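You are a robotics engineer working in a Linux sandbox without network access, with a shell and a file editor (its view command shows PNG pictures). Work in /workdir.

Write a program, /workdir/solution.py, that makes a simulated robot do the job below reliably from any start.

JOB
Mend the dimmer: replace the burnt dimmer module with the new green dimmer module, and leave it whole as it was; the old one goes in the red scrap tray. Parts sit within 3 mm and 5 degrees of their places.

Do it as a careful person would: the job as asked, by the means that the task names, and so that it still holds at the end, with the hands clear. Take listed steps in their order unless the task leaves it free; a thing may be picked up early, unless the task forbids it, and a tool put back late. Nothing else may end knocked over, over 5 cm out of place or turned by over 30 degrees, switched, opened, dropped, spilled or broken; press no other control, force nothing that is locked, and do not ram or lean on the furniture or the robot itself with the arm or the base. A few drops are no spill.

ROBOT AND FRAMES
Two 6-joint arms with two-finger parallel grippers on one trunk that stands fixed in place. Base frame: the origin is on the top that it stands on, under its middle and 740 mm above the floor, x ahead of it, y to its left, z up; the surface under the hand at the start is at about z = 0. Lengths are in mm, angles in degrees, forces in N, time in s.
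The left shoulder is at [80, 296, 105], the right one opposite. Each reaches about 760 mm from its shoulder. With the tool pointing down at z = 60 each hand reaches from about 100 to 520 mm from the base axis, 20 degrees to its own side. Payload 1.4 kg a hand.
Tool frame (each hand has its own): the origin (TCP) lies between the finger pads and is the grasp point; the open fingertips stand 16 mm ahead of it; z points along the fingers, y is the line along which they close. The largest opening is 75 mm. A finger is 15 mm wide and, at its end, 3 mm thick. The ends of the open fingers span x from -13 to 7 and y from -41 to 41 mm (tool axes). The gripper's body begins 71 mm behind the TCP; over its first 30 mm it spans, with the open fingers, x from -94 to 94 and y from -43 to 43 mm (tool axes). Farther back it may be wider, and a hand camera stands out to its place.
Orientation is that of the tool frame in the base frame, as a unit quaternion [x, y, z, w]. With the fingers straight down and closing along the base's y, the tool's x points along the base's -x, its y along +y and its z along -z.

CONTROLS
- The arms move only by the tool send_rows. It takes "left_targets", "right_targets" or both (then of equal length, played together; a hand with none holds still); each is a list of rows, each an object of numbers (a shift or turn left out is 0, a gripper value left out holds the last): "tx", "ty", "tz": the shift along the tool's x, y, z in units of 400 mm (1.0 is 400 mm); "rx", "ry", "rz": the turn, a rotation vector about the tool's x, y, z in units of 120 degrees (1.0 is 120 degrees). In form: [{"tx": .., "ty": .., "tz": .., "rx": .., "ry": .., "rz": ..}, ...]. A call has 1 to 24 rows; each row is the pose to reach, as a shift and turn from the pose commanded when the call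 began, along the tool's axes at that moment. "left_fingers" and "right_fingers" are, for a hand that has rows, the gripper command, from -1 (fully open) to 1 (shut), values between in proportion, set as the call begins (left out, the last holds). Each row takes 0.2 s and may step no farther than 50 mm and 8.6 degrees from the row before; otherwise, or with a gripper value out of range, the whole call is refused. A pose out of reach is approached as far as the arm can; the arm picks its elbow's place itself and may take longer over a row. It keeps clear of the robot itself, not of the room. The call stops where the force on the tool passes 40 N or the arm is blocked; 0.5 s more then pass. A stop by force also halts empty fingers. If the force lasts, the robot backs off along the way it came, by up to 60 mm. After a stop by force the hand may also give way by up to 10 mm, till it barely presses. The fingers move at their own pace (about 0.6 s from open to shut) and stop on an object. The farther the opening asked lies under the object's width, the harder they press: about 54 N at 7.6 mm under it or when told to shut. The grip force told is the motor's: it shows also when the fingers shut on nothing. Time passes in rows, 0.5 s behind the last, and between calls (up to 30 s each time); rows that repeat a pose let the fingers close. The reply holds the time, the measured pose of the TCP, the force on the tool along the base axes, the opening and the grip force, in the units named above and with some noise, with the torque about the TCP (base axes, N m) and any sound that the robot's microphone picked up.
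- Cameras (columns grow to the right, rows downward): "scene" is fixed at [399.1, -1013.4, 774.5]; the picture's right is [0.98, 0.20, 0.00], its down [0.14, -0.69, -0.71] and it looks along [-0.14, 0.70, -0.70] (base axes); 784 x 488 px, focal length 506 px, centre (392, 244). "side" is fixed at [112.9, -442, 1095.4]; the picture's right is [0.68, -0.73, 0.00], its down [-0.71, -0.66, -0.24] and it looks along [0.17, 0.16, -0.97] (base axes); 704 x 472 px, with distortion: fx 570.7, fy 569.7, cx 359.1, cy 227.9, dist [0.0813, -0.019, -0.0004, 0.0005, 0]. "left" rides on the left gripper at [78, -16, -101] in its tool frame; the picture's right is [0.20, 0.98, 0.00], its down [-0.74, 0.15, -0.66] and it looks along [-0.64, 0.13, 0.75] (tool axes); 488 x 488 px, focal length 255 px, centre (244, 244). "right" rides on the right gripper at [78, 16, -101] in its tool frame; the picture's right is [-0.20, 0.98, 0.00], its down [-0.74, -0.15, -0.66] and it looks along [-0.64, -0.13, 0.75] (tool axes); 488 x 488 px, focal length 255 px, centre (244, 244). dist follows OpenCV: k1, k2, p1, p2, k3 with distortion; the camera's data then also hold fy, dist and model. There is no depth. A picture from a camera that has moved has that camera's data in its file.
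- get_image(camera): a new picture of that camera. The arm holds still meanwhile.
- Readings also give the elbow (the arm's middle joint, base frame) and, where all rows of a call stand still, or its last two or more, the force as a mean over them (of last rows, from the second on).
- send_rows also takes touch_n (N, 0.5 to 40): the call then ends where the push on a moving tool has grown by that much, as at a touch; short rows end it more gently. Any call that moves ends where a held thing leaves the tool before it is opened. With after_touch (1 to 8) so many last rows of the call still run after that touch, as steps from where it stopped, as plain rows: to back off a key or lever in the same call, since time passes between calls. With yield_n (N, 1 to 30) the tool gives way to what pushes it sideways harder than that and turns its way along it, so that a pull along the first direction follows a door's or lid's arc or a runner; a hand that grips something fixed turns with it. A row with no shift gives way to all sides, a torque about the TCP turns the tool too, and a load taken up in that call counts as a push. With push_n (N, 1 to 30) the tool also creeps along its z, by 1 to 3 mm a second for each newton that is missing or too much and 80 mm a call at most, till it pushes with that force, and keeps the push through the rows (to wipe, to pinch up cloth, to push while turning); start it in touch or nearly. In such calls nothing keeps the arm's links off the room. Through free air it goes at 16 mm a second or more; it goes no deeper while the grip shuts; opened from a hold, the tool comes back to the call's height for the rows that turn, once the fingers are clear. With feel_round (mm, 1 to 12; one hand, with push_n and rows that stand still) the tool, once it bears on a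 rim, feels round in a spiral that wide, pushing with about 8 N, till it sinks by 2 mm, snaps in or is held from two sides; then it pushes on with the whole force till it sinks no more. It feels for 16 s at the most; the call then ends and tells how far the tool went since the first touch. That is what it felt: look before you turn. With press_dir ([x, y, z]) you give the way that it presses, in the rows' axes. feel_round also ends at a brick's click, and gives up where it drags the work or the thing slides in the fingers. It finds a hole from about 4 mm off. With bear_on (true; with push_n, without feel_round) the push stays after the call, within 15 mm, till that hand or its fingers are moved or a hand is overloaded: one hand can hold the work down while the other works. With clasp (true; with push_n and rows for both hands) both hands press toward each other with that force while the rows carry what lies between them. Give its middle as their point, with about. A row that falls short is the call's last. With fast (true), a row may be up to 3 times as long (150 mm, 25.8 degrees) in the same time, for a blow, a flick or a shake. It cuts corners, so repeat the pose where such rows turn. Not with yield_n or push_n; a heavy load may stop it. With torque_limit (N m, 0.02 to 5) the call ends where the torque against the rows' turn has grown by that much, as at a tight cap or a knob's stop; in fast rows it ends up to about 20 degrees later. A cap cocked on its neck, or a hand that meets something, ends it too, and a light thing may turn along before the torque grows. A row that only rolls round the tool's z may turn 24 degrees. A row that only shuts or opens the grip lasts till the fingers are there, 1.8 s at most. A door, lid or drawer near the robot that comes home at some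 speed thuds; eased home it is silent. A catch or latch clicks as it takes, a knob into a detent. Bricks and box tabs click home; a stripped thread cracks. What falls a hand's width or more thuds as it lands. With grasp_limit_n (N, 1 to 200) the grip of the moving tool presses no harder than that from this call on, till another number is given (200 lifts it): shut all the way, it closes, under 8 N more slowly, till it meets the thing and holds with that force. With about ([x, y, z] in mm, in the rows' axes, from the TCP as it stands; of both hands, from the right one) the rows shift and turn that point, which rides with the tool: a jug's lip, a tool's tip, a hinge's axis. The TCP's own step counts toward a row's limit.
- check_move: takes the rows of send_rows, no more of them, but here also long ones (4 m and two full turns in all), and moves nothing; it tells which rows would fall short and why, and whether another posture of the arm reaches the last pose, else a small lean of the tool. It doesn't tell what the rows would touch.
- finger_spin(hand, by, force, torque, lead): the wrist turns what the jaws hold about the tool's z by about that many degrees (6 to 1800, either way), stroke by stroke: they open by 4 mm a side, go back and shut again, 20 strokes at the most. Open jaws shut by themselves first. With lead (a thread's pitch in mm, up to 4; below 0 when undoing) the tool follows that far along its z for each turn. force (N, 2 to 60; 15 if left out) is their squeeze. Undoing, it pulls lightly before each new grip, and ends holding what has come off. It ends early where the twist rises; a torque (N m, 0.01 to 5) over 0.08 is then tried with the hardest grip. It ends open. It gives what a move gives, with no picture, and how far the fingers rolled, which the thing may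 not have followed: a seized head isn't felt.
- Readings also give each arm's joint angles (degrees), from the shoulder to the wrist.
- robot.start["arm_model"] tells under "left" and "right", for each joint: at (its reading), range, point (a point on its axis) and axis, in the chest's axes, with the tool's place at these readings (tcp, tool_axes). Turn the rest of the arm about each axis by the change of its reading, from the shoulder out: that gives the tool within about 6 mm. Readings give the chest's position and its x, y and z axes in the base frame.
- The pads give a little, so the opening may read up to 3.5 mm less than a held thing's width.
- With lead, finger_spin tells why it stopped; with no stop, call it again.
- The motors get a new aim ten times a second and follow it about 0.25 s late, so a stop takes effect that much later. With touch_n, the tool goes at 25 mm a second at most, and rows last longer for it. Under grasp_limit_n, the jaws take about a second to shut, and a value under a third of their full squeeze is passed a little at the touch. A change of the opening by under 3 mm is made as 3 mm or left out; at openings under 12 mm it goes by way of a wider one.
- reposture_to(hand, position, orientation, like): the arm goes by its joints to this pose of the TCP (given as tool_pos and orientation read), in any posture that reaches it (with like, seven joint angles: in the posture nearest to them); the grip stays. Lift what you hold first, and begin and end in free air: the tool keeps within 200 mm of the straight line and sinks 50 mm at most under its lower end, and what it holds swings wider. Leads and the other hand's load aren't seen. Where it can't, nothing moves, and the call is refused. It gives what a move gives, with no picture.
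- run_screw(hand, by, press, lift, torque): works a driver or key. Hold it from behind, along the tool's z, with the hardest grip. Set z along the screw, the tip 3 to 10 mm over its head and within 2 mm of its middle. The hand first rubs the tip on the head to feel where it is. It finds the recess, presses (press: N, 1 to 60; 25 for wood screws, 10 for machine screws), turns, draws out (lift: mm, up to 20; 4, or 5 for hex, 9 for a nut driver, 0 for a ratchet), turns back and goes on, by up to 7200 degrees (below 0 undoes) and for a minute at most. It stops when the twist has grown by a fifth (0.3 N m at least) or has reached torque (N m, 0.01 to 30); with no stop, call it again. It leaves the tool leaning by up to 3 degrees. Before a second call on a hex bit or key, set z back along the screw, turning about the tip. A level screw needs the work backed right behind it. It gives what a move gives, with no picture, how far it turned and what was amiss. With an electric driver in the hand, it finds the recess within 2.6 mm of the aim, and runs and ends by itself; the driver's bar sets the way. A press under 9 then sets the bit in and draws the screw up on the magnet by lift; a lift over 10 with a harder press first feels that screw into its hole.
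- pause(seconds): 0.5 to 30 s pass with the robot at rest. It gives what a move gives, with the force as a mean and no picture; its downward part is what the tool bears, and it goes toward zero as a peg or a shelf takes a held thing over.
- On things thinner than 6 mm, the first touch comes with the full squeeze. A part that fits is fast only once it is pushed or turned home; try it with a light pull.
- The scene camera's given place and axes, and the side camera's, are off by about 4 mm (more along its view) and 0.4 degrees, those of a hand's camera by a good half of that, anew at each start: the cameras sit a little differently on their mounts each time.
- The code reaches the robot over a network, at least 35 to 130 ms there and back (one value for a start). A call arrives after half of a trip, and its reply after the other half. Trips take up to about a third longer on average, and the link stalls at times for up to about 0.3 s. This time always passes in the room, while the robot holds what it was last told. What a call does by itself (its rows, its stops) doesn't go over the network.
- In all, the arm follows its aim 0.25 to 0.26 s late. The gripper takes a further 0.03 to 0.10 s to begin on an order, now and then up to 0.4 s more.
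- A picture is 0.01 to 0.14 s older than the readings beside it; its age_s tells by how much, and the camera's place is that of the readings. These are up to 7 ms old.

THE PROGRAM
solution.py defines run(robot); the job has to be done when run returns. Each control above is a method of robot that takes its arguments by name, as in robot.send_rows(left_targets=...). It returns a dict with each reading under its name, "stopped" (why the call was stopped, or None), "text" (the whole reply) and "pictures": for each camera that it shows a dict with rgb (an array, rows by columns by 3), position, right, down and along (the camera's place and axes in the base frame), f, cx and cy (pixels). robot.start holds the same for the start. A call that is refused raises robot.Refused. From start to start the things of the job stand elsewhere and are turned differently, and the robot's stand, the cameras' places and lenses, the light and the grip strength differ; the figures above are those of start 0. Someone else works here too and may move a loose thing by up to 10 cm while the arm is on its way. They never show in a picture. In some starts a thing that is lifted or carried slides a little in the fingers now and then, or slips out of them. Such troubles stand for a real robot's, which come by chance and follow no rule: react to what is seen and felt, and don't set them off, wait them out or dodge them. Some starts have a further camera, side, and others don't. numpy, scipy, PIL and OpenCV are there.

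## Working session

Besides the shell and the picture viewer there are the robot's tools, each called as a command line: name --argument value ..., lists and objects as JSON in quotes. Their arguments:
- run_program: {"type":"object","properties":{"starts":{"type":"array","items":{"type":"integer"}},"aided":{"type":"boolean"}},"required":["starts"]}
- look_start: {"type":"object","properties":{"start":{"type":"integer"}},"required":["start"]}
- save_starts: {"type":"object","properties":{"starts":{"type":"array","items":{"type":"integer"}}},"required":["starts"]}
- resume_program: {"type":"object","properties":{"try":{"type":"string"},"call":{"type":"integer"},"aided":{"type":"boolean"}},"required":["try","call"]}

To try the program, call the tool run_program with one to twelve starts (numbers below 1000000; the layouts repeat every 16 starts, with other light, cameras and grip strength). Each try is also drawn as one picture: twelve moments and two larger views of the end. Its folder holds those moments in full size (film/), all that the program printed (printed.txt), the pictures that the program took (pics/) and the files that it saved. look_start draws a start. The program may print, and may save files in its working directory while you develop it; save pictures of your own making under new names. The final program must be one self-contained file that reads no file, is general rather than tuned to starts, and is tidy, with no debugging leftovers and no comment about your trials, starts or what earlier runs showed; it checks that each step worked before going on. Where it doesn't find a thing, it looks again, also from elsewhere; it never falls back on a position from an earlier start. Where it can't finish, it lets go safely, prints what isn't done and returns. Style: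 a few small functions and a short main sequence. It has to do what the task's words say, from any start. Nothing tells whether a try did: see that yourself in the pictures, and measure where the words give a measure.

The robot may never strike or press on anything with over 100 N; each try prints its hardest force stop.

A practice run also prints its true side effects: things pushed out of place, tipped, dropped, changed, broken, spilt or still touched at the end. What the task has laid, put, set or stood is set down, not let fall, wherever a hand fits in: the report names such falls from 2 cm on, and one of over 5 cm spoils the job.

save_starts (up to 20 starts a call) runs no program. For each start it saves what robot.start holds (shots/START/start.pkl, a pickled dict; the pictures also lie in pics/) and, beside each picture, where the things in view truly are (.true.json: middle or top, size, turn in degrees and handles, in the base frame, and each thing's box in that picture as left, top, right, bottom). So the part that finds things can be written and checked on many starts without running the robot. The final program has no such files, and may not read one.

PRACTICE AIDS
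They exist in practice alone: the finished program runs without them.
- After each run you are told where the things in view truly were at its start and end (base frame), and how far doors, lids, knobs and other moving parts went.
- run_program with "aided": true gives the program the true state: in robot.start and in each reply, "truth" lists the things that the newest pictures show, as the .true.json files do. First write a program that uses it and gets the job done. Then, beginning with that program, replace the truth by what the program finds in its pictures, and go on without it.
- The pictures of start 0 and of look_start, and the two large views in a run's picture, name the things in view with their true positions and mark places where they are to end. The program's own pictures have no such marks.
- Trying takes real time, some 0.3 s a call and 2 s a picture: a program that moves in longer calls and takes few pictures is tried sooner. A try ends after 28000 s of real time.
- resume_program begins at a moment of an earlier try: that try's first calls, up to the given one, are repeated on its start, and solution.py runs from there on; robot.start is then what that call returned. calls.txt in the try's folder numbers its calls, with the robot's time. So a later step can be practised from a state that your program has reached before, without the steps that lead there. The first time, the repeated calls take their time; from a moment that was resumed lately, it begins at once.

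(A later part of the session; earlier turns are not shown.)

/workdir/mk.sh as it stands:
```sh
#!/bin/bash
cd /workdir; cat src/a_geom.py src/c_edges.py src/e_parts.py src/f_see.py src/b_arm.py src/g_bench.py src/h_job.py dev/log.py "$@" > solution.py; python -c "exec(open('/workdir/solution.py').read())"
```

```bash
cd /workdir; cat src/h_job.py; cat dev/log.py
```

```text
# ---------------------------------------------------------------- the job

GRASPS = [(turn('z', yaw) @ turn('y', lean) @ DOWN, lean) for lean in (0, -20, -35, -50) for yaw in (0, 180)]
TIP = shift(z=16)
HOLDS = np.array([end @ shift(60.5, 0, EAR) @ turn('z', toward) @ turn('y', lean) @ turn('z', spin - toward) @ DOWN @ inv(TIP)
                  for end in (np.eye(4), HALF) for toward in range(-40, 41, 20) for lean in (25, 32, 40)
                  for spin in (-105, -90, -75, 75, 90, 105)])


def tipped(x, y, z, rise):
    """A module with its lowest corner (x, y, z) from its seat's far corner, and the opposite sides raised."""
    corner = NEW.size * (1, 1, 0)
    slope = np.degrees(rise / 2 / corner[:2])
    return shift(*corner + (x, y, z)) @ turn('x', -slope[1]) @ turn('y', slope[0]) @ shift(*-corner)


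class Job(Bench):
    def __init__(self, robot):
        super().__init__(robot)
        self.dimmer, self.tray = Thing('dimmer', WHOLE, EAR + 21), Thing('scrap tray', TRAY)
        self.knob = Thing('knob', KNOB, 19, KNOB_SEAT, WHOLE)
        self.cover = Thing('cover', COVER, 21, EAR, COVERED)
        self.old = Thing('burnt module', OLD, 26, FLOOR, BASE.under(OLD, FLOOR))
        self.new = Thing('new module', NEW, 26, FLOOR, BASE.under(NEW, FLOOR))
        self.stack([self.old, self.cover, self.knob])
        self.home = self.worker = self.ear = None

    def stack(self, parts):
        self.parts, self.dimmer.shape = parts, parts[-1].fitted if parts else BASE

    def carrier(self, thing):
        return next((arm for arm in self.arms if arm.load is thing), None)

    def support(self, thing):
        """What has to be seen in order to grasp a thing, and the thing's pose on that."""
        return (self.dimmer, shift(z=thing.seat)) if thing in self.parts else (thing, np.eye(4))

    def grasps(self, thing, arms):
        """Each way to hold a thing: arm, tool pose on the thing, and a toll for leaning.

        A pull would tip the base, so the knob is taken across it and the cover near the held ear."""
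        middle, toll = shift(z=thing.grip), .3 if thing in (self.old, self.dimmer) else 1
        if thing is self.knob and thing in self.parts:
            middle = middle @ turn('z', 90)
        if thing is self.cover and thing in self.parts:
            middle = middle @ shift(8 * np.sign(self.ear[0, 3]))
        return [(arm, middle @ grasp, toll * abs(lean)) for arm in arms for grasp, lean in GRASPS]

    def choose(self, thing, goals, beside):
        """The best arm and grasp, if possible one that also serves at one of the goals."""
        seen, on = self.support(thing)
        arms = [self.other(self.holder)] if self.holder else self.arms
        options = []
        for arm, grasp, toll in self.grasps(thing, arms):
            here = self.room(arm, (level(seen.pose) @ on @ grasp)[None], [seen])[0]
            there = self.room(arm, goals @ grasp, [thing] + beside).max()
            if here > -15 and slack(ik(arm.side, level(seen.pose) @ on @ grasp)) > 2:
                options.append((3 * min(here, 15) + (min(there, 15) if there > 0 else -25) - toll + 3 * (arm is self.worker), arm, grasp))
        if not options:
            raise Lost(seen)
        log('choose', thing.name, [(round(o[0]), o[1].name) for o in options])
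        return max(options, key=lambda option: option[0])[1:]

    def station(self):
        """Where one hand can hold the base down by an ear while the other works on it: in place if possible."""
        here, (free, space) = level(self.dimmer.pose), self.free_places(self.dimmer)
        for places, wanted in ((here[None], 10), (np.r_[here[None], free[space > 30]], 5)):
            options = []
            for worker, holder in (self.arms, self.arms[::-1]):
                for yaws in ((0, 90), (0, -90), (180, 90), (180, -90)):
                    tools = shift(z=(29, 53)) @ turn('z', yaws) @ DOWN
                    room = np.min([self.room(worker, places @ tool, [self.dimmer]) for tool in tools], 0)
                    able = self.rng.permutation(np.flatnonzero(room > wanted))[:150]
                    q, above = ik(holder.side, places[able, None] @ np.array([HOLDS, HOVER @ HOLDS])[:, None])
                    pairs = self.rng.permutation(np.argwhere((slack(q) > 10) & (slack(above) > 4)))[:1500]
                    if len(pairs):
                        at, holds, q = able[pairs[:, 0]], HOLDS[pairs[:, 1]], q[tuple(pairs.T)]
                        work = worker.balls(ik(worker.side, places[at] @ np.r_[tools, HOVER @ tools][:, None]), 65)
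                        merit = np.min([room[at], self.clearance(holder, q, [self.dimmer], 0), 2 * slack(q),
                                        gap(work, holder.balls(q, 0)).min(0)], 0).clip(max=30)
                        merit -= 40 * (.9 + holds[:, 2, 2]).clip(0) + .02 * norm(places[at, :2, 3] - here[:2, 3], axis=1)
                        merit -= .03 * abs(heading(inv(here) @ places[at]))
                        best = merit.argmax()
                        options.append((merit[best], places[at[best]], holder, holds[best]))
            log('station', [(round(o[0]), untwist(o[1])[[0, 1, 5]], o[2].name) for o in options])
            if options and max(option[0] for option in options) > wanted:
                return max(options, key=lambda option: option[0])[1:]
        raise Trouble('no place where both hands can work on the dimmer')

    def hold(self):
        """Press the base down by an ear, after moving the dimmer to where that can be done."""
        if self.holder:
            return
        if self.home is None:
            arm, grasp = self.choose(self.dimmer, level(self.dimmer.pose)[None], [])
            self.use(arm)
            self.locate(arm, self.dimmer, HOVER @ grasp)
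            self.home = level(self.dimmer.pose)
        place, arm, hold = self.station()
        if self.carrier(self.dimmer) or norm(untwist(inv(place) @ level(self.dimmer.pose))) > 1:
            self.move(self.dimmer, place)
        self.use(arm)
        self.travel(arm, level(self.dimmer.pose) @ HOVER @ hold)
        arm.grip(0)
        self.locate(arm, self.dimmer, HOVER @ hold)
        self.descend(arm, self.dimmer, shift(z=-2) @ hold)
        for force in (5, 14, 28, 33):
            arm.press(force, (self.dimmer.pose @ hold @ TIP)[:3, 3])
        self.holder, self.ear = arm, inv(self.dimmer.pose) @ arm.pose
        if not self.spot(self.look(arm), self.dimmer, 30) or norm((inv(self.dimmer.pose) @ arm.pose - hold)[:3, 3]) > 7:
            raise Trouble("the holding hand is not on the base's ear")
        log('hold', untwist(inv(hold) @ inv(self.dimmer.pose) @ arm.pose), arm.wrench)
        self.ear = inv(self.dimmer.pose) @ arm.pose

    def let_go(self):
        arm = self.holder
        if arm:
            self.holder, arm.skew = None, np.eye(4)
            arm.press(8, (arm.pose @ TIP)[:3, 3])
            arm.relax()
            arm.glide(shift(z=25) @ arm.pose)
            self.back_off(arm)

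    def descend(self, arm, thing, tool):
        """Come down to this tool pose on a thing, with a last look from just above."""
        if self.holder:
            self.holder.skew = thing.pose @ self.ear @ inv(self.holder.pose)
        if norm((thing.pose @ tool - arm.pose)[:2, 3]) > 12:
            self.travel(arm, shift(z=arm.pose[2, 3] - (thing.pose @ tool)[2, 3]) @ thing.pose @ tool)
        for _ in range(3):
            arm.glide(thing.pose @ shift(z=26) @ tool, pace=12)
            if not self.spot(self.look(arm), thing):
                raise Trouble(f'the {thing.name} is not where it was seen')
            miss = untwist(inv(arm.pose) @ thing.pose @ shift(z=26) @ tool)
            log('  descend miss', miss)
            if norm(miss[:2]) < 5 and abs(miss[5]) < 4:
                return arm.glide(thing.pose @ shift(z=20) @ tool, thing.pose @ tool)
            if norm(miss[:2]) > 12:
                break
        raise Trouble(f'the {thing.name} has moved')

    def take(self, thing, goals, beside):
        """Grasp a thing and lift it, pulling it off if it sits on the dimmer."""
        arm, grasp = self.choose(thing, goals, beside)
        seen, on = self.support(thing)
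        self.worker = arm
        self.use(arm)
        arm.grip(min(75, 2 * thing.shape.size[1] + 24))
        self.locate(arm, seen, HOVER @ on @ grasp)
        self.descend(arm, seen, on @ grasp)
        arm.grip(0)
        log('take', thing.name, arm.name, arm.width, untwist(inv(grasp) @ inv(seen.pose @ on) @ arm.pose))
        if abs(arm.width + 1 - 2 * thing.shape.size[1]) > 4:
            raise Trouble(f'the grasp of the {thing.name} failed')
        start, thing.pose = arm.pose, seen.pose @ on
        if thing in self.parts:
            if thing not in (self.old, self.new):
                self.pull(arm, thing)
            self.stack(self.parts[:-1])
        else:
            self.things.remove(thing)
        arm.load, arm.held = thing, inv(start) @ thing.pose
        lift = max(35, self.dimmer.shape.size[2] + 15 - on[2, 3]) if seen is not thing else 35
        arm.glide(shift(z=max(lift, arm.pose[2, 3] - start[2, 3])) @ start)
        self.look(arm)
        return arm

    def pull(self, arm, thing):
        start, arm.heard = arm.pose, ''
        for height in range(8, 90, 8):
            arm.run([ik(arm.side, shift(z=height) @ start)], 4)
            log('  pull', height, (arm.pose - start)[:3, 3], arm.wrench[:3], self.holder.wrench[:3], arm.heard)
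            if 'pop' in arm.heard:
                return
            if arm.wrench[2] < -32 or arm.pose[2, 3] > start[2, 3] + 28:
                break
        arm.run([ik(arm.side, start)], 4)
        raise Trouble(f'the {thing.name} did not come off')

    def release(self, arm):
        """Let go of the load and rise; returns it."""
        thing = arm.load
        arm.relax()
        thing.pose = arm.pose @ arm.held
        arm.grip(min(75, arm.width + 18))
        arm.load = None
        arm.glide(shift(z=20) @ arm.pose, HOVER @ arm.pose, pace=12)
        return thing

    def set_down(self, arm, place, lift=35):
        """Carry the load over this place, lower it until it stands, and let go."""
        tool = place @ inv(arm.held)
        self.travel(arm, shift(z=lift) @ tool)
        arm.glide(shift(z=10) @ tool)
        for _ in range(8):
            height = arm.pose[2, 3]
            arm.run([ik(arm.side, shift(z=-6) @ fk(arm.side, arm.goal))], 3)
            log('  lower', (arm.pose - tool)[:3, 3], arm.wrench[:3])
            if height - arm.pose[2, 3] < 3:
                break
        self.things.append(self.release(arm))

    def park(self, arm, goals, beside):
        """Set the load down near by, where an arm can take it on to one of the goals."""
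        thing, grasp = arm.load, inv(arm.held)
        thing.pose = level(arm.pose @ arm.held)
        places, space = self.free_places(thing)
        merit = np.minimum(self.room(arm, places @ grasp, [thing]), space - 15)
        places, merit = places[merit > 0], merit[merit > 0]
        arm.load, holder, self.holder = None, self.holder, None
        onward = [np.minimum(self.room(then, places @ tool, [thing]), room) - toll
                  for then, tool, toll in self.grasps(thing, self.arms)
                  for room in [self.room(then, goals @ tool, [thing] + beside).max()] if room > 0]
        arm.load, self.holder = thing, holder
        if not len(places) or not onward:
            raise Trouble(f'no place for the {thing.name}')
        merit = merit.clip(max=30) + np.max(onward, 0).clip(max=25) + 100 * (np.max(onward, 0) > -15)
        merit -= .05 * norm(places[:, :2, 3] - thing.pose[:2, 3], axis=1) + .03 * abs(heading(inv(thing.pose) @ places))
        log('park', thing.name, merit.max(), untwist(places[merit.argmax()]))
        self.set_down(arm, places[merit.argmax()])

    def bring(self, thing, goals, beside):
        """Get a thing into a hand that reaches one of the goals, if need be by way of the bench."""
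        for _ in range(3):
            arm = self.carrier(thing) or self.take(thing, goals, beside)
            self.let_go()
            self.use(arm)
            room = self.room(arm, goals @ inv(arm.held), [thing] + beside)
            if room.max() > 0:
                return arm, (room.clip(max=25) - np.linspace(0, 5, len(goals))).argmax()
            self.park(arm, goals, beside)
        raise Trouble(f'no arm can bring the {thing.name} to its place')

    def move(self, thing, place):
        arm, _ = self.bring(thing, place[None], [])
        self.set_down(arm, place)

    def take_off(self, part):
        seat = lambda: (level(self.dimmer.pose) @ shift(z=part.seat))[None]
        if part in self.parts:
            self.hold()
            self.take(part, seat(), [self.dimmer])
        if self.carrier(part):
            self.park(self.carrier(part), seat(), [self.dimmer])

    def scrap(self):
        """Take the burnt module out and set it down in the tray."""
        spots = np.array([flat(x, 0, yaw, FLOOR) for x in (0, -15, 15) for yaw in range(0, 360, 30)])
        arm, best = self.bring(self.old, level(self.tray.pose) @ spots, [self.tray])
        self.locate(arm, self.tray, shift(z=50) @ spots[best] @ inv(arm.held))
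        self.set_down(arm, self.tray.pose @ spots[best], 45)
        picture = self.look(arm)
        on_top = picture.classes(self.old.pose, OLD.rim[:, :3] * (.6, .6, 0) + (0, 0, 18))
        if np.isin(on_top, (RED, BENCH)).mean() > .4 or not self.spot(picture, self.tray, 30) or outside(self.tray, self.old.pose[None, :3, 3] + (0, 0, 10)) > -5:
            raise Trouble('the burnt module is not in the tray')
        self.things.remove(self.old)

    def offset(self, arm):
        """The pose of the load relative to the dimmer, from a new picture."""
        picture = self.look(arm)
        found, share = best_fit(picture, self.dimmer.shape, self.dimmer.pose, doubt=(10, 10, 10, .4, .4, 3))
        if share > .7:
            self.dimmer.pose = found
        elif not self.spot(picture, self.dimmer):
            raise Trouble('the dimmer is not where it was seen')
        log('  offset', share, untwist(inv(self.dimmer.pose) @ arm.pose @ arm.held), arm.wrench[:3], picture=(picture, self.dimmer.shape, found))
        return inv(self.dimmer.pose) @ arm.pose @ arm.held

    def insert(self, arm, way, tolerance, entered):
        """Line the load up at the first pose of the way, follow the rest, and try again until it has entered."""
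        bias = np.zeros(2)
        for _ in range(8):
            hover, gain = shift(*bias) @ way[0], 1
            arm.settle(self.dimmer.pose @ hover @ inv(arm.held))
            for _ in range(6):
                miss = untwist(inv(self.offset(arm)) @ hover)
                if norm(miss[:2]) < tolerance and abs(miss[2]) < 1.5 and abs(miss[5]) < 1:
                    break
                arm.settle(arm.pose @ arm.held @ twist(miss * gain) @ inv(arm.held))
                gain = 1 if norm(miss[:3]) > 4 else .7
            arm.glide(*(self.dimmer.pose @ shift(*bias) @ T @ inv(arm.held) for T in way[1:]), pace=3)
            reached = self.offset(arm)
            if reached[2, 3] < entered:
                return
            bias = (bias - .4 * reached[:2, 3]).clip(-1.5, 1.5)
            arm.relax()
        raise Trouble(f'the {arm.load.name} does not go in')

    def snap(self, arm):
        arm.heard = ''
        for force in (6, 12, 18, 23, 27, 31, 34):
            arm.press(force, (arm.pose @ arm.held)[:3, 3])
            log('  press', force, arm.wrench[:3], arm.heard)
            if 'snap' in arm.heard:
                return arm.press(6, (arm.pose @ arm.held)[:3, 3])
        arm.press(6, (arm.pose @ arm.held)[:3, 3])
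        raise Trouble(f'the {arm.load.name} did not snap home')

    def put_on(self, part):
        """Fit a part to the dimmer and check that it sits in its place."""
        if part not in self.parts:
            seats = shift(z=part.seat) @ turn('z', [0, 180] if part is self.new else [0])
            arm, best = self.bring(part, level(self.dimmer.pose) @ seats, [self.dimmer])
            self.locate(arm, self.dimmer, shift(z=self.dimmer.shape.size[2] + 22 - part.seat) @ seats[best] @ inv(arm.held))
            self.travel(arm, self.dimmer.pose @ shift(z=self.dimmer.shape.size[2] + 18 - part.seat) @ seats[best] @ inv(arm.held))
            if part is self.new:
                facing = turn('z', 180 * (arm.held[0, 0] > 0))
                way = [(-3, -3, RIM + 4, 6), (-3, -3, RIM - 3, 6), (2, 1.5, RIM - 3, 6), (5, 3.5, RIM - 4, 3),
                       (7, 5, RIM - 5, 0), (7, 5, RIM - 10, 0)]
                self.insert(arm, [seats[best] @ shift(z=-FLOOR) @ facing @ tipped(*step) @ facing for step in way], 1.5, RIM - 3)
            else:
                way, entered = ((SHAFT + 2, SHAFT - 6), SHAFT - 3) if part is self.knob else ((RIM + 10, RIM - 6), RIM - 1.5)
                self.insert(arm, [shift(z=z) for z in way], .6, entered)
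                self.snap(arm)
            self.release(arm)
            self.stack(self.parts + [part])
        self.check(part)

    def check(self, part):
        arm = self.worker
        self.use(arm)
        self.locate(arm, self.dimmer, inv(level(self.dimmer.pose)) @ arm.pose)
        seat = self.dimmer.pose @ shift(z=part.seat)
        found, share = best_fit(arm.picture, part.shape, seat)
        log('check', part.name, share, untwist(inv(seat) @ found), picture=(arm.picture, part.shape, found))

    def put_back(self):
        if self.carrier(self.dimmer) or norm(untwist(inv(self.home) @ level(self.dimmer.pose))) > 25:
            self.move(self.dimmer, self.home)

    def recover(self):
        """After a mishap: ease off, lift the working hand, and note a load that has been lost."""
        for arm in self.arms:
            if arm is self.holder:
                continue
            if arm.load and arm.width < 2 * arm.load.shape.size[1] - 6:
                arm.load.pose = level(arm.pose @ arm.held)
                self.things.append(arm.load)
                arm.load = None
            if arm.pose[2, 3] < 80:
                arm.relax()
                if not arm.load:
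                    arm.grip(75)
                arm.glide(shift(z=95 - arm.pose[2, 3]) @ arm.pose)
            if not arm.load:
                arm.grip(75)
        self.let_go()

    def attempt(self, step, *things):
        for tries_left in range(4, -1, -1):
            try:
                return step(*things)
            except Trouble as trouble:
                print('trouble:', trouble)
                if not tries_left:
                    raise
                self.recover()
                if isinstance(trouble, Lost):
                    self.sweep(trouble.thing)

    def finish(self):
        """Set down whatever is held and take both hands away."""
        self.recover()
        for arm in self.arms:
            if arm.load:
                self.park(arm, (arm.pose @ arm.held)[None], [])
        for arm in self.arms:
            self.rest(arm)


def run(robot):
    job = Job(robot)
    steps = [('find the things', job.survey, [job.tray, job.dimmer, job.new]),
             ('take the knob off', job.take_off, job.knob),
             ('take the cover off', job.take_off, job.cover),
             ('put the burnt module in the tray', job.scrap),
             ('fit the new module', job.put_on, job.new),
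             ('fit the cover', job.put_on, job.cover),
             ('fit the knob', job.put_on, job.knob),
             ('put the dimmer back', job.put_back)]
    try:
        while steps:
            log('STEP', steps[0][0])
            job.attempt(*steps[0][1:])
            steps.pop(0)
    except Trouble:
        print('not done:', ', '.join(step[0] for step in steps))
    job.finish()


import pickle as _pk, base64 as _b64
np.set_printoptions(precision=2, suppress=True, linewidth=200)
_N = [0]; _S = dict(calls=0, truth=None, clock=0, fresh=False)
def log(*a, picture=None):
    tag = ''
    if picture:
        p, shape, W = picture; tag = f'[p{_N[0]}]'
        _pk.dump(dict(data=p.data, pose=p.pose, clear=np.packbits(p.clear), W=W, rim=shape.rim, marks=shape.marks, solids=shape.solids, size=shape.size, colour=shape.colour), open(f'p{_N[0]}.pkl', 'wb')); _N[0] += 1
    if a[0] == 'STEP': tag += f" call {_S['calls']} t {_S['clock']}"
    print(*[round(x, 2) if isinstance(x, float) else x for x in a], tag)
def tru():
    if _S['truth']:
        print('      true:', ' | '.join(f"{t['name'].replace('dimmer ', '')} {np.round(t['centre']).astype(int)} y{t['yaw']:.0f} t{t.get('tilt', 0)}" for t in _S['truth'] if 'dimmer' in t['name'] and 'centre' in t))
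class Spy:
    def __init__(s, robot): s.r, s.start, s.Refused = robot, robot.start, robot.Refused
    def __getattr__(s, name):
        def call(**k):
            _S['calls'] += 1
            rep = getattr(s.r, name)(**k); _S['clock'] = rep.get('clock', _S['clock'])
            t = rep.get('truth')
            if t: _S['truth'] = t['things'] if isinstance(t, dict) else t
            extra = [l for l in rep['text'].split('\n') if l.startswith('heard')]
            if extra or rep['stopped']: print('      !!', _S['calls'], name, extra, rep['stopped'])
            return rep
        return call
_run = run
def run(robot): _run(Spy(robot))
```

```bash
cd /workdir; ./mk.sh; wc -l solution.py
```

```text
1115 solution.py
```

run_program --starts '[12,3]'

```text
start 12: the program ran to its end; ended at 435 s after 212 calls; force stops 0; side effects: none; picture: runs/029_start12/film.png
truly, at the start (base frame, mm): dimmer base middle [313.0, -82.0, 6.0], turned -32.0 degrees; green dimmer module middle [258.0, -452.0, 20.0], turned -61.0 degrees; dimmer cover middle [313.0, -82.0, 21.0], turned -32.0 degrees; dimmer knob middle [313.0, -82.0, 43.0], turned -32.0 degrees; red scrap tray top [344.0, 306.0, 4.0], turned -51.0 degrees; scrap tray middle [344.0, 306.0, 15.0], turned -51.0 degrees; masking tape middle [698.0, 290.0, 13.0], turned -6.0 degrees; leaflet middle [591.0, -30.0, 133.0], turned -104.0 degrees; bench bin middle [718.0, 470.0, 30.0], turned -92.0 degrees; bench bin middle [718.0, -530.0, 30.0], turned -88.0 degrees
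truly, at the end (base frame, mm): dimmer base middle [307.0, -77.0, 6.0], turned -31.0 degrees; green dimmer module middle [306.0, -77.0, 24.0], turned 149.0 degrees; dimmer cover middle [307.0, -77.0, 21.0], turned -31.0 degrees; dimmer knob middle [307.0, -77.0, 43.0], turned -31.0 degrees; burnt dimmer module middle [345.0, 307.0, 24.0], turned -49.0 degrees; red scrap tray top [344.0, 306.0, 4.0], turned -51.0 degrees; scrap tray middle [344.0, 306.0, 15.0], turned -51.0 degrees
0]
  held cover 0.95 [ 1.47 -0.32 20.85 -0.22  0.34 -0.18] 
  offset 1.0 [-0.61  0.08 21.67  0.06  0.06 -0.1 ] [-0.4 -0.1 -0.2] [p31]
  held cover 0.84 [ 1.51 -0.29 20.81 -0.23  0.35 -0.23] 
  offset 1.0 [ 0.52  0.01 22.2   0.1  -0.29  0.17] [-0.1  0.8 -0.2] [p32]
  held cover 0.82 [ 1.55 -0.25 20.76 -0.34  0.37 -0.23] 
  offset 1.0 [-0.31  0.08  9.25  0.29  0.28  0.08] [ 0.7 -0.1  3.8] [p33]
  press 6 [-0.2  0.9  7.2]  
  press 12 [ 0.8 -0.2  9.7]  
      !! 171 send_rows ['heard: snap'] None
  press 18 [-0.4  0.4 19.1] heard: snap 
  travel right spread 20 least 39.07 ends 39.07 
  spot dimmer 0.99 [305.02 -71.12   3.88   1.98   1.15 -32.51] [p34]
check cover 0.86 [-0.06  0.02  0.19  0.03 -0.04  0.01] [p35]
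STEP fit the knob  call 177 t 373.2
choose knob [(-49, 'left'), (3, 'left'), (63, 'right'), (43, 'right'), (28, 'right'), (6, 'right')] 
  travel right spread 20 least 37.72 ends 38.54 
  spot knob 0.96 [ 267.92 -239.3     3.27    0.57    0.12  -30.46] [p36]
  spot knob 0.98 [ 267.58 -239.28    3.03    1.5     0.14  -30.46] [p37]
  descend miss [-2.41  0.72 -3.14 -0.81  0.02 -0.17] 
take knob right 31.0 [ 0.81  0.2  -0.56 -0.21  0.15 -0.08] 
  held knob 1.0 [-1.71 -0.25 20.9   0.18 -0.31  0.08] 
  travel right spread 20 least 17.19 ends 17.19 
  held knob 1.0 [-2.34 -0.34 22.03  0.33 -0.17  0.08] 
  spot dimmer 0.99 [304.32 -72.5    3.35   1.45   1.08 -32.49] [p38]
  travel right spread 20 least 16.03 ends 16.03 
  held knob 1.0 [-2.18 -0.32 21.76  0.37 -0.16  0.08] 
  offset 0.99 [-0.34 -0.2  45.59 -0.16 -0.25  0.18] [ 0.5 -0.6  1.4] [p39]
  held knob 1.0 [-2.49 -0.48 22.18  0.41 -0.37  0.07] 
  offset 0.99 [-1.41  0.17 42.06 -0.13 -0.06  0.12] [1.2 0.7 5.8] [p40]
  held knob 1.0 [-2.29 -0.37 21.86  0.39 -0.27  0.07] 
  offset 1.0 [ 1.34  0.14 42.31 -0.03  0.06 -0.41] [ 0.4 -0.7  3.3] [p41]
  held knob 1.0 [-2.38 -0.38 22.03  0.25 -0.57  0.07] 
  offset 1.0 [ 0.8  -0.29 44.87  0.18 -0.16  0.05] [-0.1 -0.7  1. ] [p42]
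  held knob 1.0 [-2.23 -0.3  21.64  0.38 -0.6   0.07] 
  offset 1.0 [-0.7   0.07 37.4  -0.42  0.1   0.05] [-0.1 -0.7  0.3] [p43]
  press 6 [-0.3  1.5  7. ]  
  press 12 [ 1.   0.2 10.6]  
      !! 203 send_rows ['heard: snap'] None
  press 18 [-2.  -1.9 17.3] heard: snap 
  travel right spread 20 least 46.02 ends 46.02 
  spot dimmer 0.96 [304.94 -71.38   3.63   1.73   1.36 -32.71] [p44]
check knob 0.96 [-0.    0.05  0.13  0.13  0.04  0.  ] [p45]
STEP put the dimmer back  call 209 t 426.3
  travel right spread 20 least 45.23 ends 45.23

start 3: the program ran to its end; ended at 195 s after 82 calls; force stops 0; side effects: none; picture: runs/029_start3/film.png
truly, at the start (base frame, mm): dimmer base middle [238.0, -284.0, 6.0], turned -100.0 degrees; green dimmer module middle [374.0, -162.0, 20.0], turned -115.0 degrees; dimmer cover middle [238.0, -284.0, 21.0], turned -100.0 degrees; dimmer knob middle [238.0, -284.0, 43.0], turned -100.0 degrees; red scrap tray top [153.0, 42.0, 4.0], turned -13.0 degrees; masking tape middle [359.0, 345.0, 13.0], turned 39.0 degrees; leaflet middle [570.0, -40.0, 133.0], turned -41.0 degrees; scrap tray middle [153.0, 42.0, 15.0], turned -13.0 degrees
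truly, at the end (base frame, mm): dimmer base middle [234.0, -347.0, 6.0], turned -104.0 degrees; green dimmer module middle [374.0, -162.0, 20.0], turned -115.0 degrees; dimmer cover middle [234.0, -348.0, 22.0], turned -104.0 degrees; dimmer knob middle [234.0, -347.0, 43.0], turned -104.0 degrees; red scrap tray top [153.0, 42.0, 4.0], turned -13.0 degrees; masking tape middle [359.0, 345.0, 13.0], turned 39.0 degrees; scrap tray middle [153.0, 42.0, 15.0], turned -13.0 degrees; leaflet middle [570.0, -40.0, 133.0], turned -41.0 degrees
97 ends -18.97 
  spot dimmer 0.92 [ 231.58 -331.28   23.84   -3.2    -4.89 -101.21] [p4]
  descend miss [ 2.11 11.31 -8.35  0.66  1.63  0.28] 
  spot dimmer 0.96 [ 229.07 -333.34   23.82   -2.7    -5.41 -101.16] [p5]
  descend miss [-8.33 -2.41  1.05  0.14  0.01  0.79] 
  spot dimmer 0.9 [ 228.02 -332.8    22.65   -3.37   -4.79 -101.32] [p6]
  descend miss [ 1.9  -0.12  0.17  0.35 -0.75 -0.78] 
      !! 43 send_rows [] stopped in row 14 (left hand): the arm was blocked; the commanded pose is now the measured one
trouble: the left arm was stopped: stopped in row 14 (left hand): the arm was blocked; the commanded pose is now the measured one
station [(17, array([ 228.02, -332.8 , -101.45]), 'left'), (-7, array([ 228.02, -332.8 , -101.45]), 'left')] 
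  travel right spread 20 least 29.0 ends 29.0 
  travel left spread 20 least -8.6 ends -8.6 
  travel left spread 20 least -18.55 ends -18.55 
  spot dimmer 0.89 [ 229.72 -359.25   23.67   -3.48   -4.4  -102.35] [p7]
  travel left spread 20 least -10.54 ends -10.54 
  spot dimmer 0.92 [ 227.54 -359.28   24.37   -3.54   -4.58 -102.5 ] [p8]
  descend miss [20.85  3.03 16.48  4.55  5.88  5.39] 
trouble: the dimmer has moved
station [(13, array([ 227.54, -359.28, -102.63]), 'left'), (-7, array([ 227.54, -359.28, -102.63]), 'left')] 
  travel right spread 20 least 15.78 ends 15.89 
  travel left spread 12 least 10.13 ends 10.13 
  travel left spread 20 least -6.02 ends -6.02 
  spot dimmer 0.88 [ 227.07 -358.59   23.04   -1.77   -3.58 -102.82] [p9]
  travel left spread 20 least -4.58 ends -4.58 
  spot dimmer 0.93 [ 226.4  -360.65   22.17   -2.84   -4.55 -102.4 ] [p10]
  descend miss [16.37 13.32 10.   -2.99  3.62 -4.35] 
trouble: the dimmer has moved
station [(13, array([ 226.4 , -360.65, -102.52]), 'left'), (-7, array([ 226.4 , -360.65, -102.52]), 'left')] 
  travel right spread 20 least 42.7 ends 42.7 
  travel left spread 20 least 10.22 ends 10.22 
  travel left spread 20 least -4.32 ends -4.32 
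  spot dimmer 0.88 [ 226.34 -359.26   23.22   -1.97   -3.54 -102.9 ] [p11]
  travel left spread 20 least 4.17 ends 4.17 
  spot dimmer 0.93 [ 226.68 -360.2    22.27   -2.89   -4.43 -102.52] [p12]
  descend miss [14.36 13.35  6.72 -3.04  2.84 -3.56] 
trouble: the dimmer has moved
not done: take the knob off, take the cover off, put the burnt module in the tray, fit the new module, fit the cover, fit the knob, put the dimmer back
  travel left spread 12 least 36.6 ends 36.6 
  travel right spread 20 least 50.63 ends 50.63
```

```bash
cd /workdir; cat runs/029_start3/printed.txt | cut -c1-220 | head -70; cat runs/029_start3/calls.txt | head -50 | cut -c1-160
```

```text
STEP find the things  call 2 t 1.7
  travel left spread 20 least 20.97 ends 20.97 
  travel right spread 20 least 50.63 ends 50.63 
survey leaflet 0.69 [568.58 -37.38   0.     0.     0.   -41.25] 
survey scrap tray 0.82 [154.87  44.02   0.     0.     0.   -12.58] 
survey dimmer 1.06 [ 240.12 -281.3     0.     -0.     -0.    -99.76] 
survey new module 0.97 [ 374.82 -157.94    0.      0.      0.     64.71] 
STEP take the knob off  call 9 t 14.6
choose dimmer [(45, 'left'), (60, 'right'), (60, 'right'), (48, 'right'), (54, 'right'), (50, 'right'), (8, 'right')] 
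  travel right spread 20 least 20.0 ends 20.0 
  spot dimmer 1.0 [ 245.51 -283.94    2.87    2.05    0.09 -104.49] [p0]
station [(18, array([ 245.51, -283.94, -104.49]), 'left'), (-7, array([ 245.51, -283.94, -104.49]), 'left')] 
  travel right spread 20 least 19.32 ends 19.32 
  travel left spread 20 least 14.98 ends 14.98 
  travel left spread 20 least 7.17 ends 7.17 
  spot dimmer 0.96 [ 231.63 -297.54   20.66   -1.88   -3.84  -99.  ] [p1]
  travel left spread 20 least -2.48 ends -2.36 
  spot dimmer 0.94 [ 229.77 -295.86   20.89   -2.17   -4.35  -98.84] [p2]
  descend miss [-2.1   2.64 -3.19 -0.81 -0.29 -0.48] 
      !! 24 send_rows [] stopped in row 24 (left hand): the arm was blocked (hand on something outside); the commanded pose is now the measured one
trouble: the left arm was stopped: stopped in row 24 (left hand): the arm was blocked (hand on something outside); the commanded pose is now the measured one
      !! 26 send_rows ['heard: pop'] None
station [(16, array([ 229.77, -295.86,  -98.95]), 'left'), (-7, array([ 229.77, -295.86,  -98.95]), 'left')] 
  travel left spread 20 least -8.58 ends -8.58 
  travel left spread 20 least -14.9 ends -13.37 
  spot dimmer 0.88 [ 229.71 -323.87   23.45   -2.88   -4.74 -101.04] [p3]
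  travel left spread 20 least -18.97 ends -18.97 
  spot dimmer 0.92 [ 231.58 -331.28   23.84   -3.2    -4.89 -101.21] [p4]
  descend miss [ 2.11 11.31 -8.35  0.66  1.63  0.28] 
  spot dimmer 0.96 [ 229.07 -333.34   23.82   -2.7    -5.41 -101.16] [p5]
  descend miss [-8.33 -2.41  1.05  0.14  0.01  0.79] 
  spot dimmer 0.9 [ 228.02 -332.8    22.65   -3.37   -4.79 -101.32] [p6]
  descend miss [ 1.9  -0.12  0.17  0.35 -0.75 -0.78] 
      !! 43 send_rows [] stopped in row 14 (left hand): the arm was blocked; the commanded pose is now the measured one
trouble: the left arm was stopped: stopped in row 14 (left hand): the arm was blocked; the commanded pose is now the measured one
station [(17, array([ 228.02, -332.8 , -101.45]), 'left'), (-7, array([ 228.02, -332.8 , -101.45]), 'left')] 
  travel right spread 20 least 29.0 ends 29.0 
  travel left spread 20 least -8.6 ends -8.6 
  travel left spread 20 least -18.55 ends -18.55 
  spot dimmer 0.89 [ 229.72 -359.25   23.67   -3.48   -4.4  -102.35] [p7]
  travel left spread 20 least -10.54 ends -10.54 
  spot dimmer 0.92 [ 227.54 -359.28   24.37   -3.54   -4.58 -102.5 ] [p8]
  descend miss [20.85  3.03 16.48  4.55  5.88  5.39] 
trouble: the dimmer has moved
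station [(13, array([ 227.54, -359.28, -102.63]), 'left'), (-7, array([ 227.54, -359.28, -102.63]), 'left')] 
  travel right spread 20 least 15.78 ends 15.89 
  travel left spread 12 least 10.13 ends 10.13 
  travel left spread 20 least -6.02 ends -6.02 
  spot dimmer 0.88 [ 227.07 -358.59   23.04   -1.77   -3.58 -102.82] [p9]
  travel left spread 20 least -4.58 ends -4.58 
  spot dimmer 0.93 [ 226.4  -360.65   22.17   -2.84   -4.55 -102.4 ] [p10]
  descend miss [16.37 13.32 10.   -2.99  3.62 -4.35] 
trouble: the dimmer has moved
station [(13, array([ 226.4 , -360.65, -102.52]), 'left'), (-7, array([ 226.4 , -360.65, -102.52]), 'left')] 
  travel right spread 20 least 42.7 ends 42.7 
  travel left spread 20 least 10.22 ends 10.22 
  travel left spread 20 least -4.32 ends -4.32 
  spot dimmer 0.88 [ 226.34 -359.26   23.22   -1.97   -3.54 -102.9 ] [p11]
  travel left spread 20 least 4.17 ends 4.17 
  spot dimmer 0.93 [ 226.68 -360.2    22.27   -2.89   -4.43 -102.52] [p12]
  descend miss [14.36 13.35  6.72 -3.04  2.84 -3.56] 
trouble: the dimmer has moved
not done: take the knob off, take the cover off, put the burnt module in the tray, fit the new module, fit the cover, fit the knob, put the dimmer back
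  travel left spread 12 least 36.6 ends 36.6 
  travel right spread 20 least 50.63 ends 50.63 
1 0.8 s reposture_to
2 1.7 s reposture_to
3 3.8 s send_rows
4 5.7 s send_rows
5 7.5 s send_rows
6 10.3 s send_rows
7 14.6 s send_rows
8 14.7 s get_image
9 14.8 s get_image
10 26.8 s send_rows
11 26.9 s get_image
12 31.0 s send_rows
13 36.5 s send_rows
14 40.0 s send_rows
15 42.0 s send_rows
16 44.2 s send_rows
17 44.4 s get_image
18 46.3 s send_rows
19 48.0 s send_rows
20 48.1 s get_image
21 50.1 s send_rows
22 52.4 s send_rows
23 56.0 s send_rows
24 61.9 s send_rows
25 63.1 s send_rows
26 65.2 s send_rows
27 67.4 s send_rows
28 69.7 s send_rows
29 71.7 s send_rows
30 73.7 s send_rows
31 73.9 s get_image
32 76.1 s send_rows
33 78.5 s send_rows
34 78.7 s get_image
35 80.4 s send_rows
36 80.5 s get_image
37 82.0 s send_rows
38 82.1 s get_image
39 84.2 s send_rows
40 86.6 s send_rows
41 87.6 s send_rows
42 93.0 s send_rows
43 97.0 s send_rows
44 98.2 s send_rows
45 100.5 s send_rows
46 102.7 s send_rows
47 104.1 s send_rows
48 105.0 s send_rows
49 107.0 s send_rows
50 112.3 s send_rows
```

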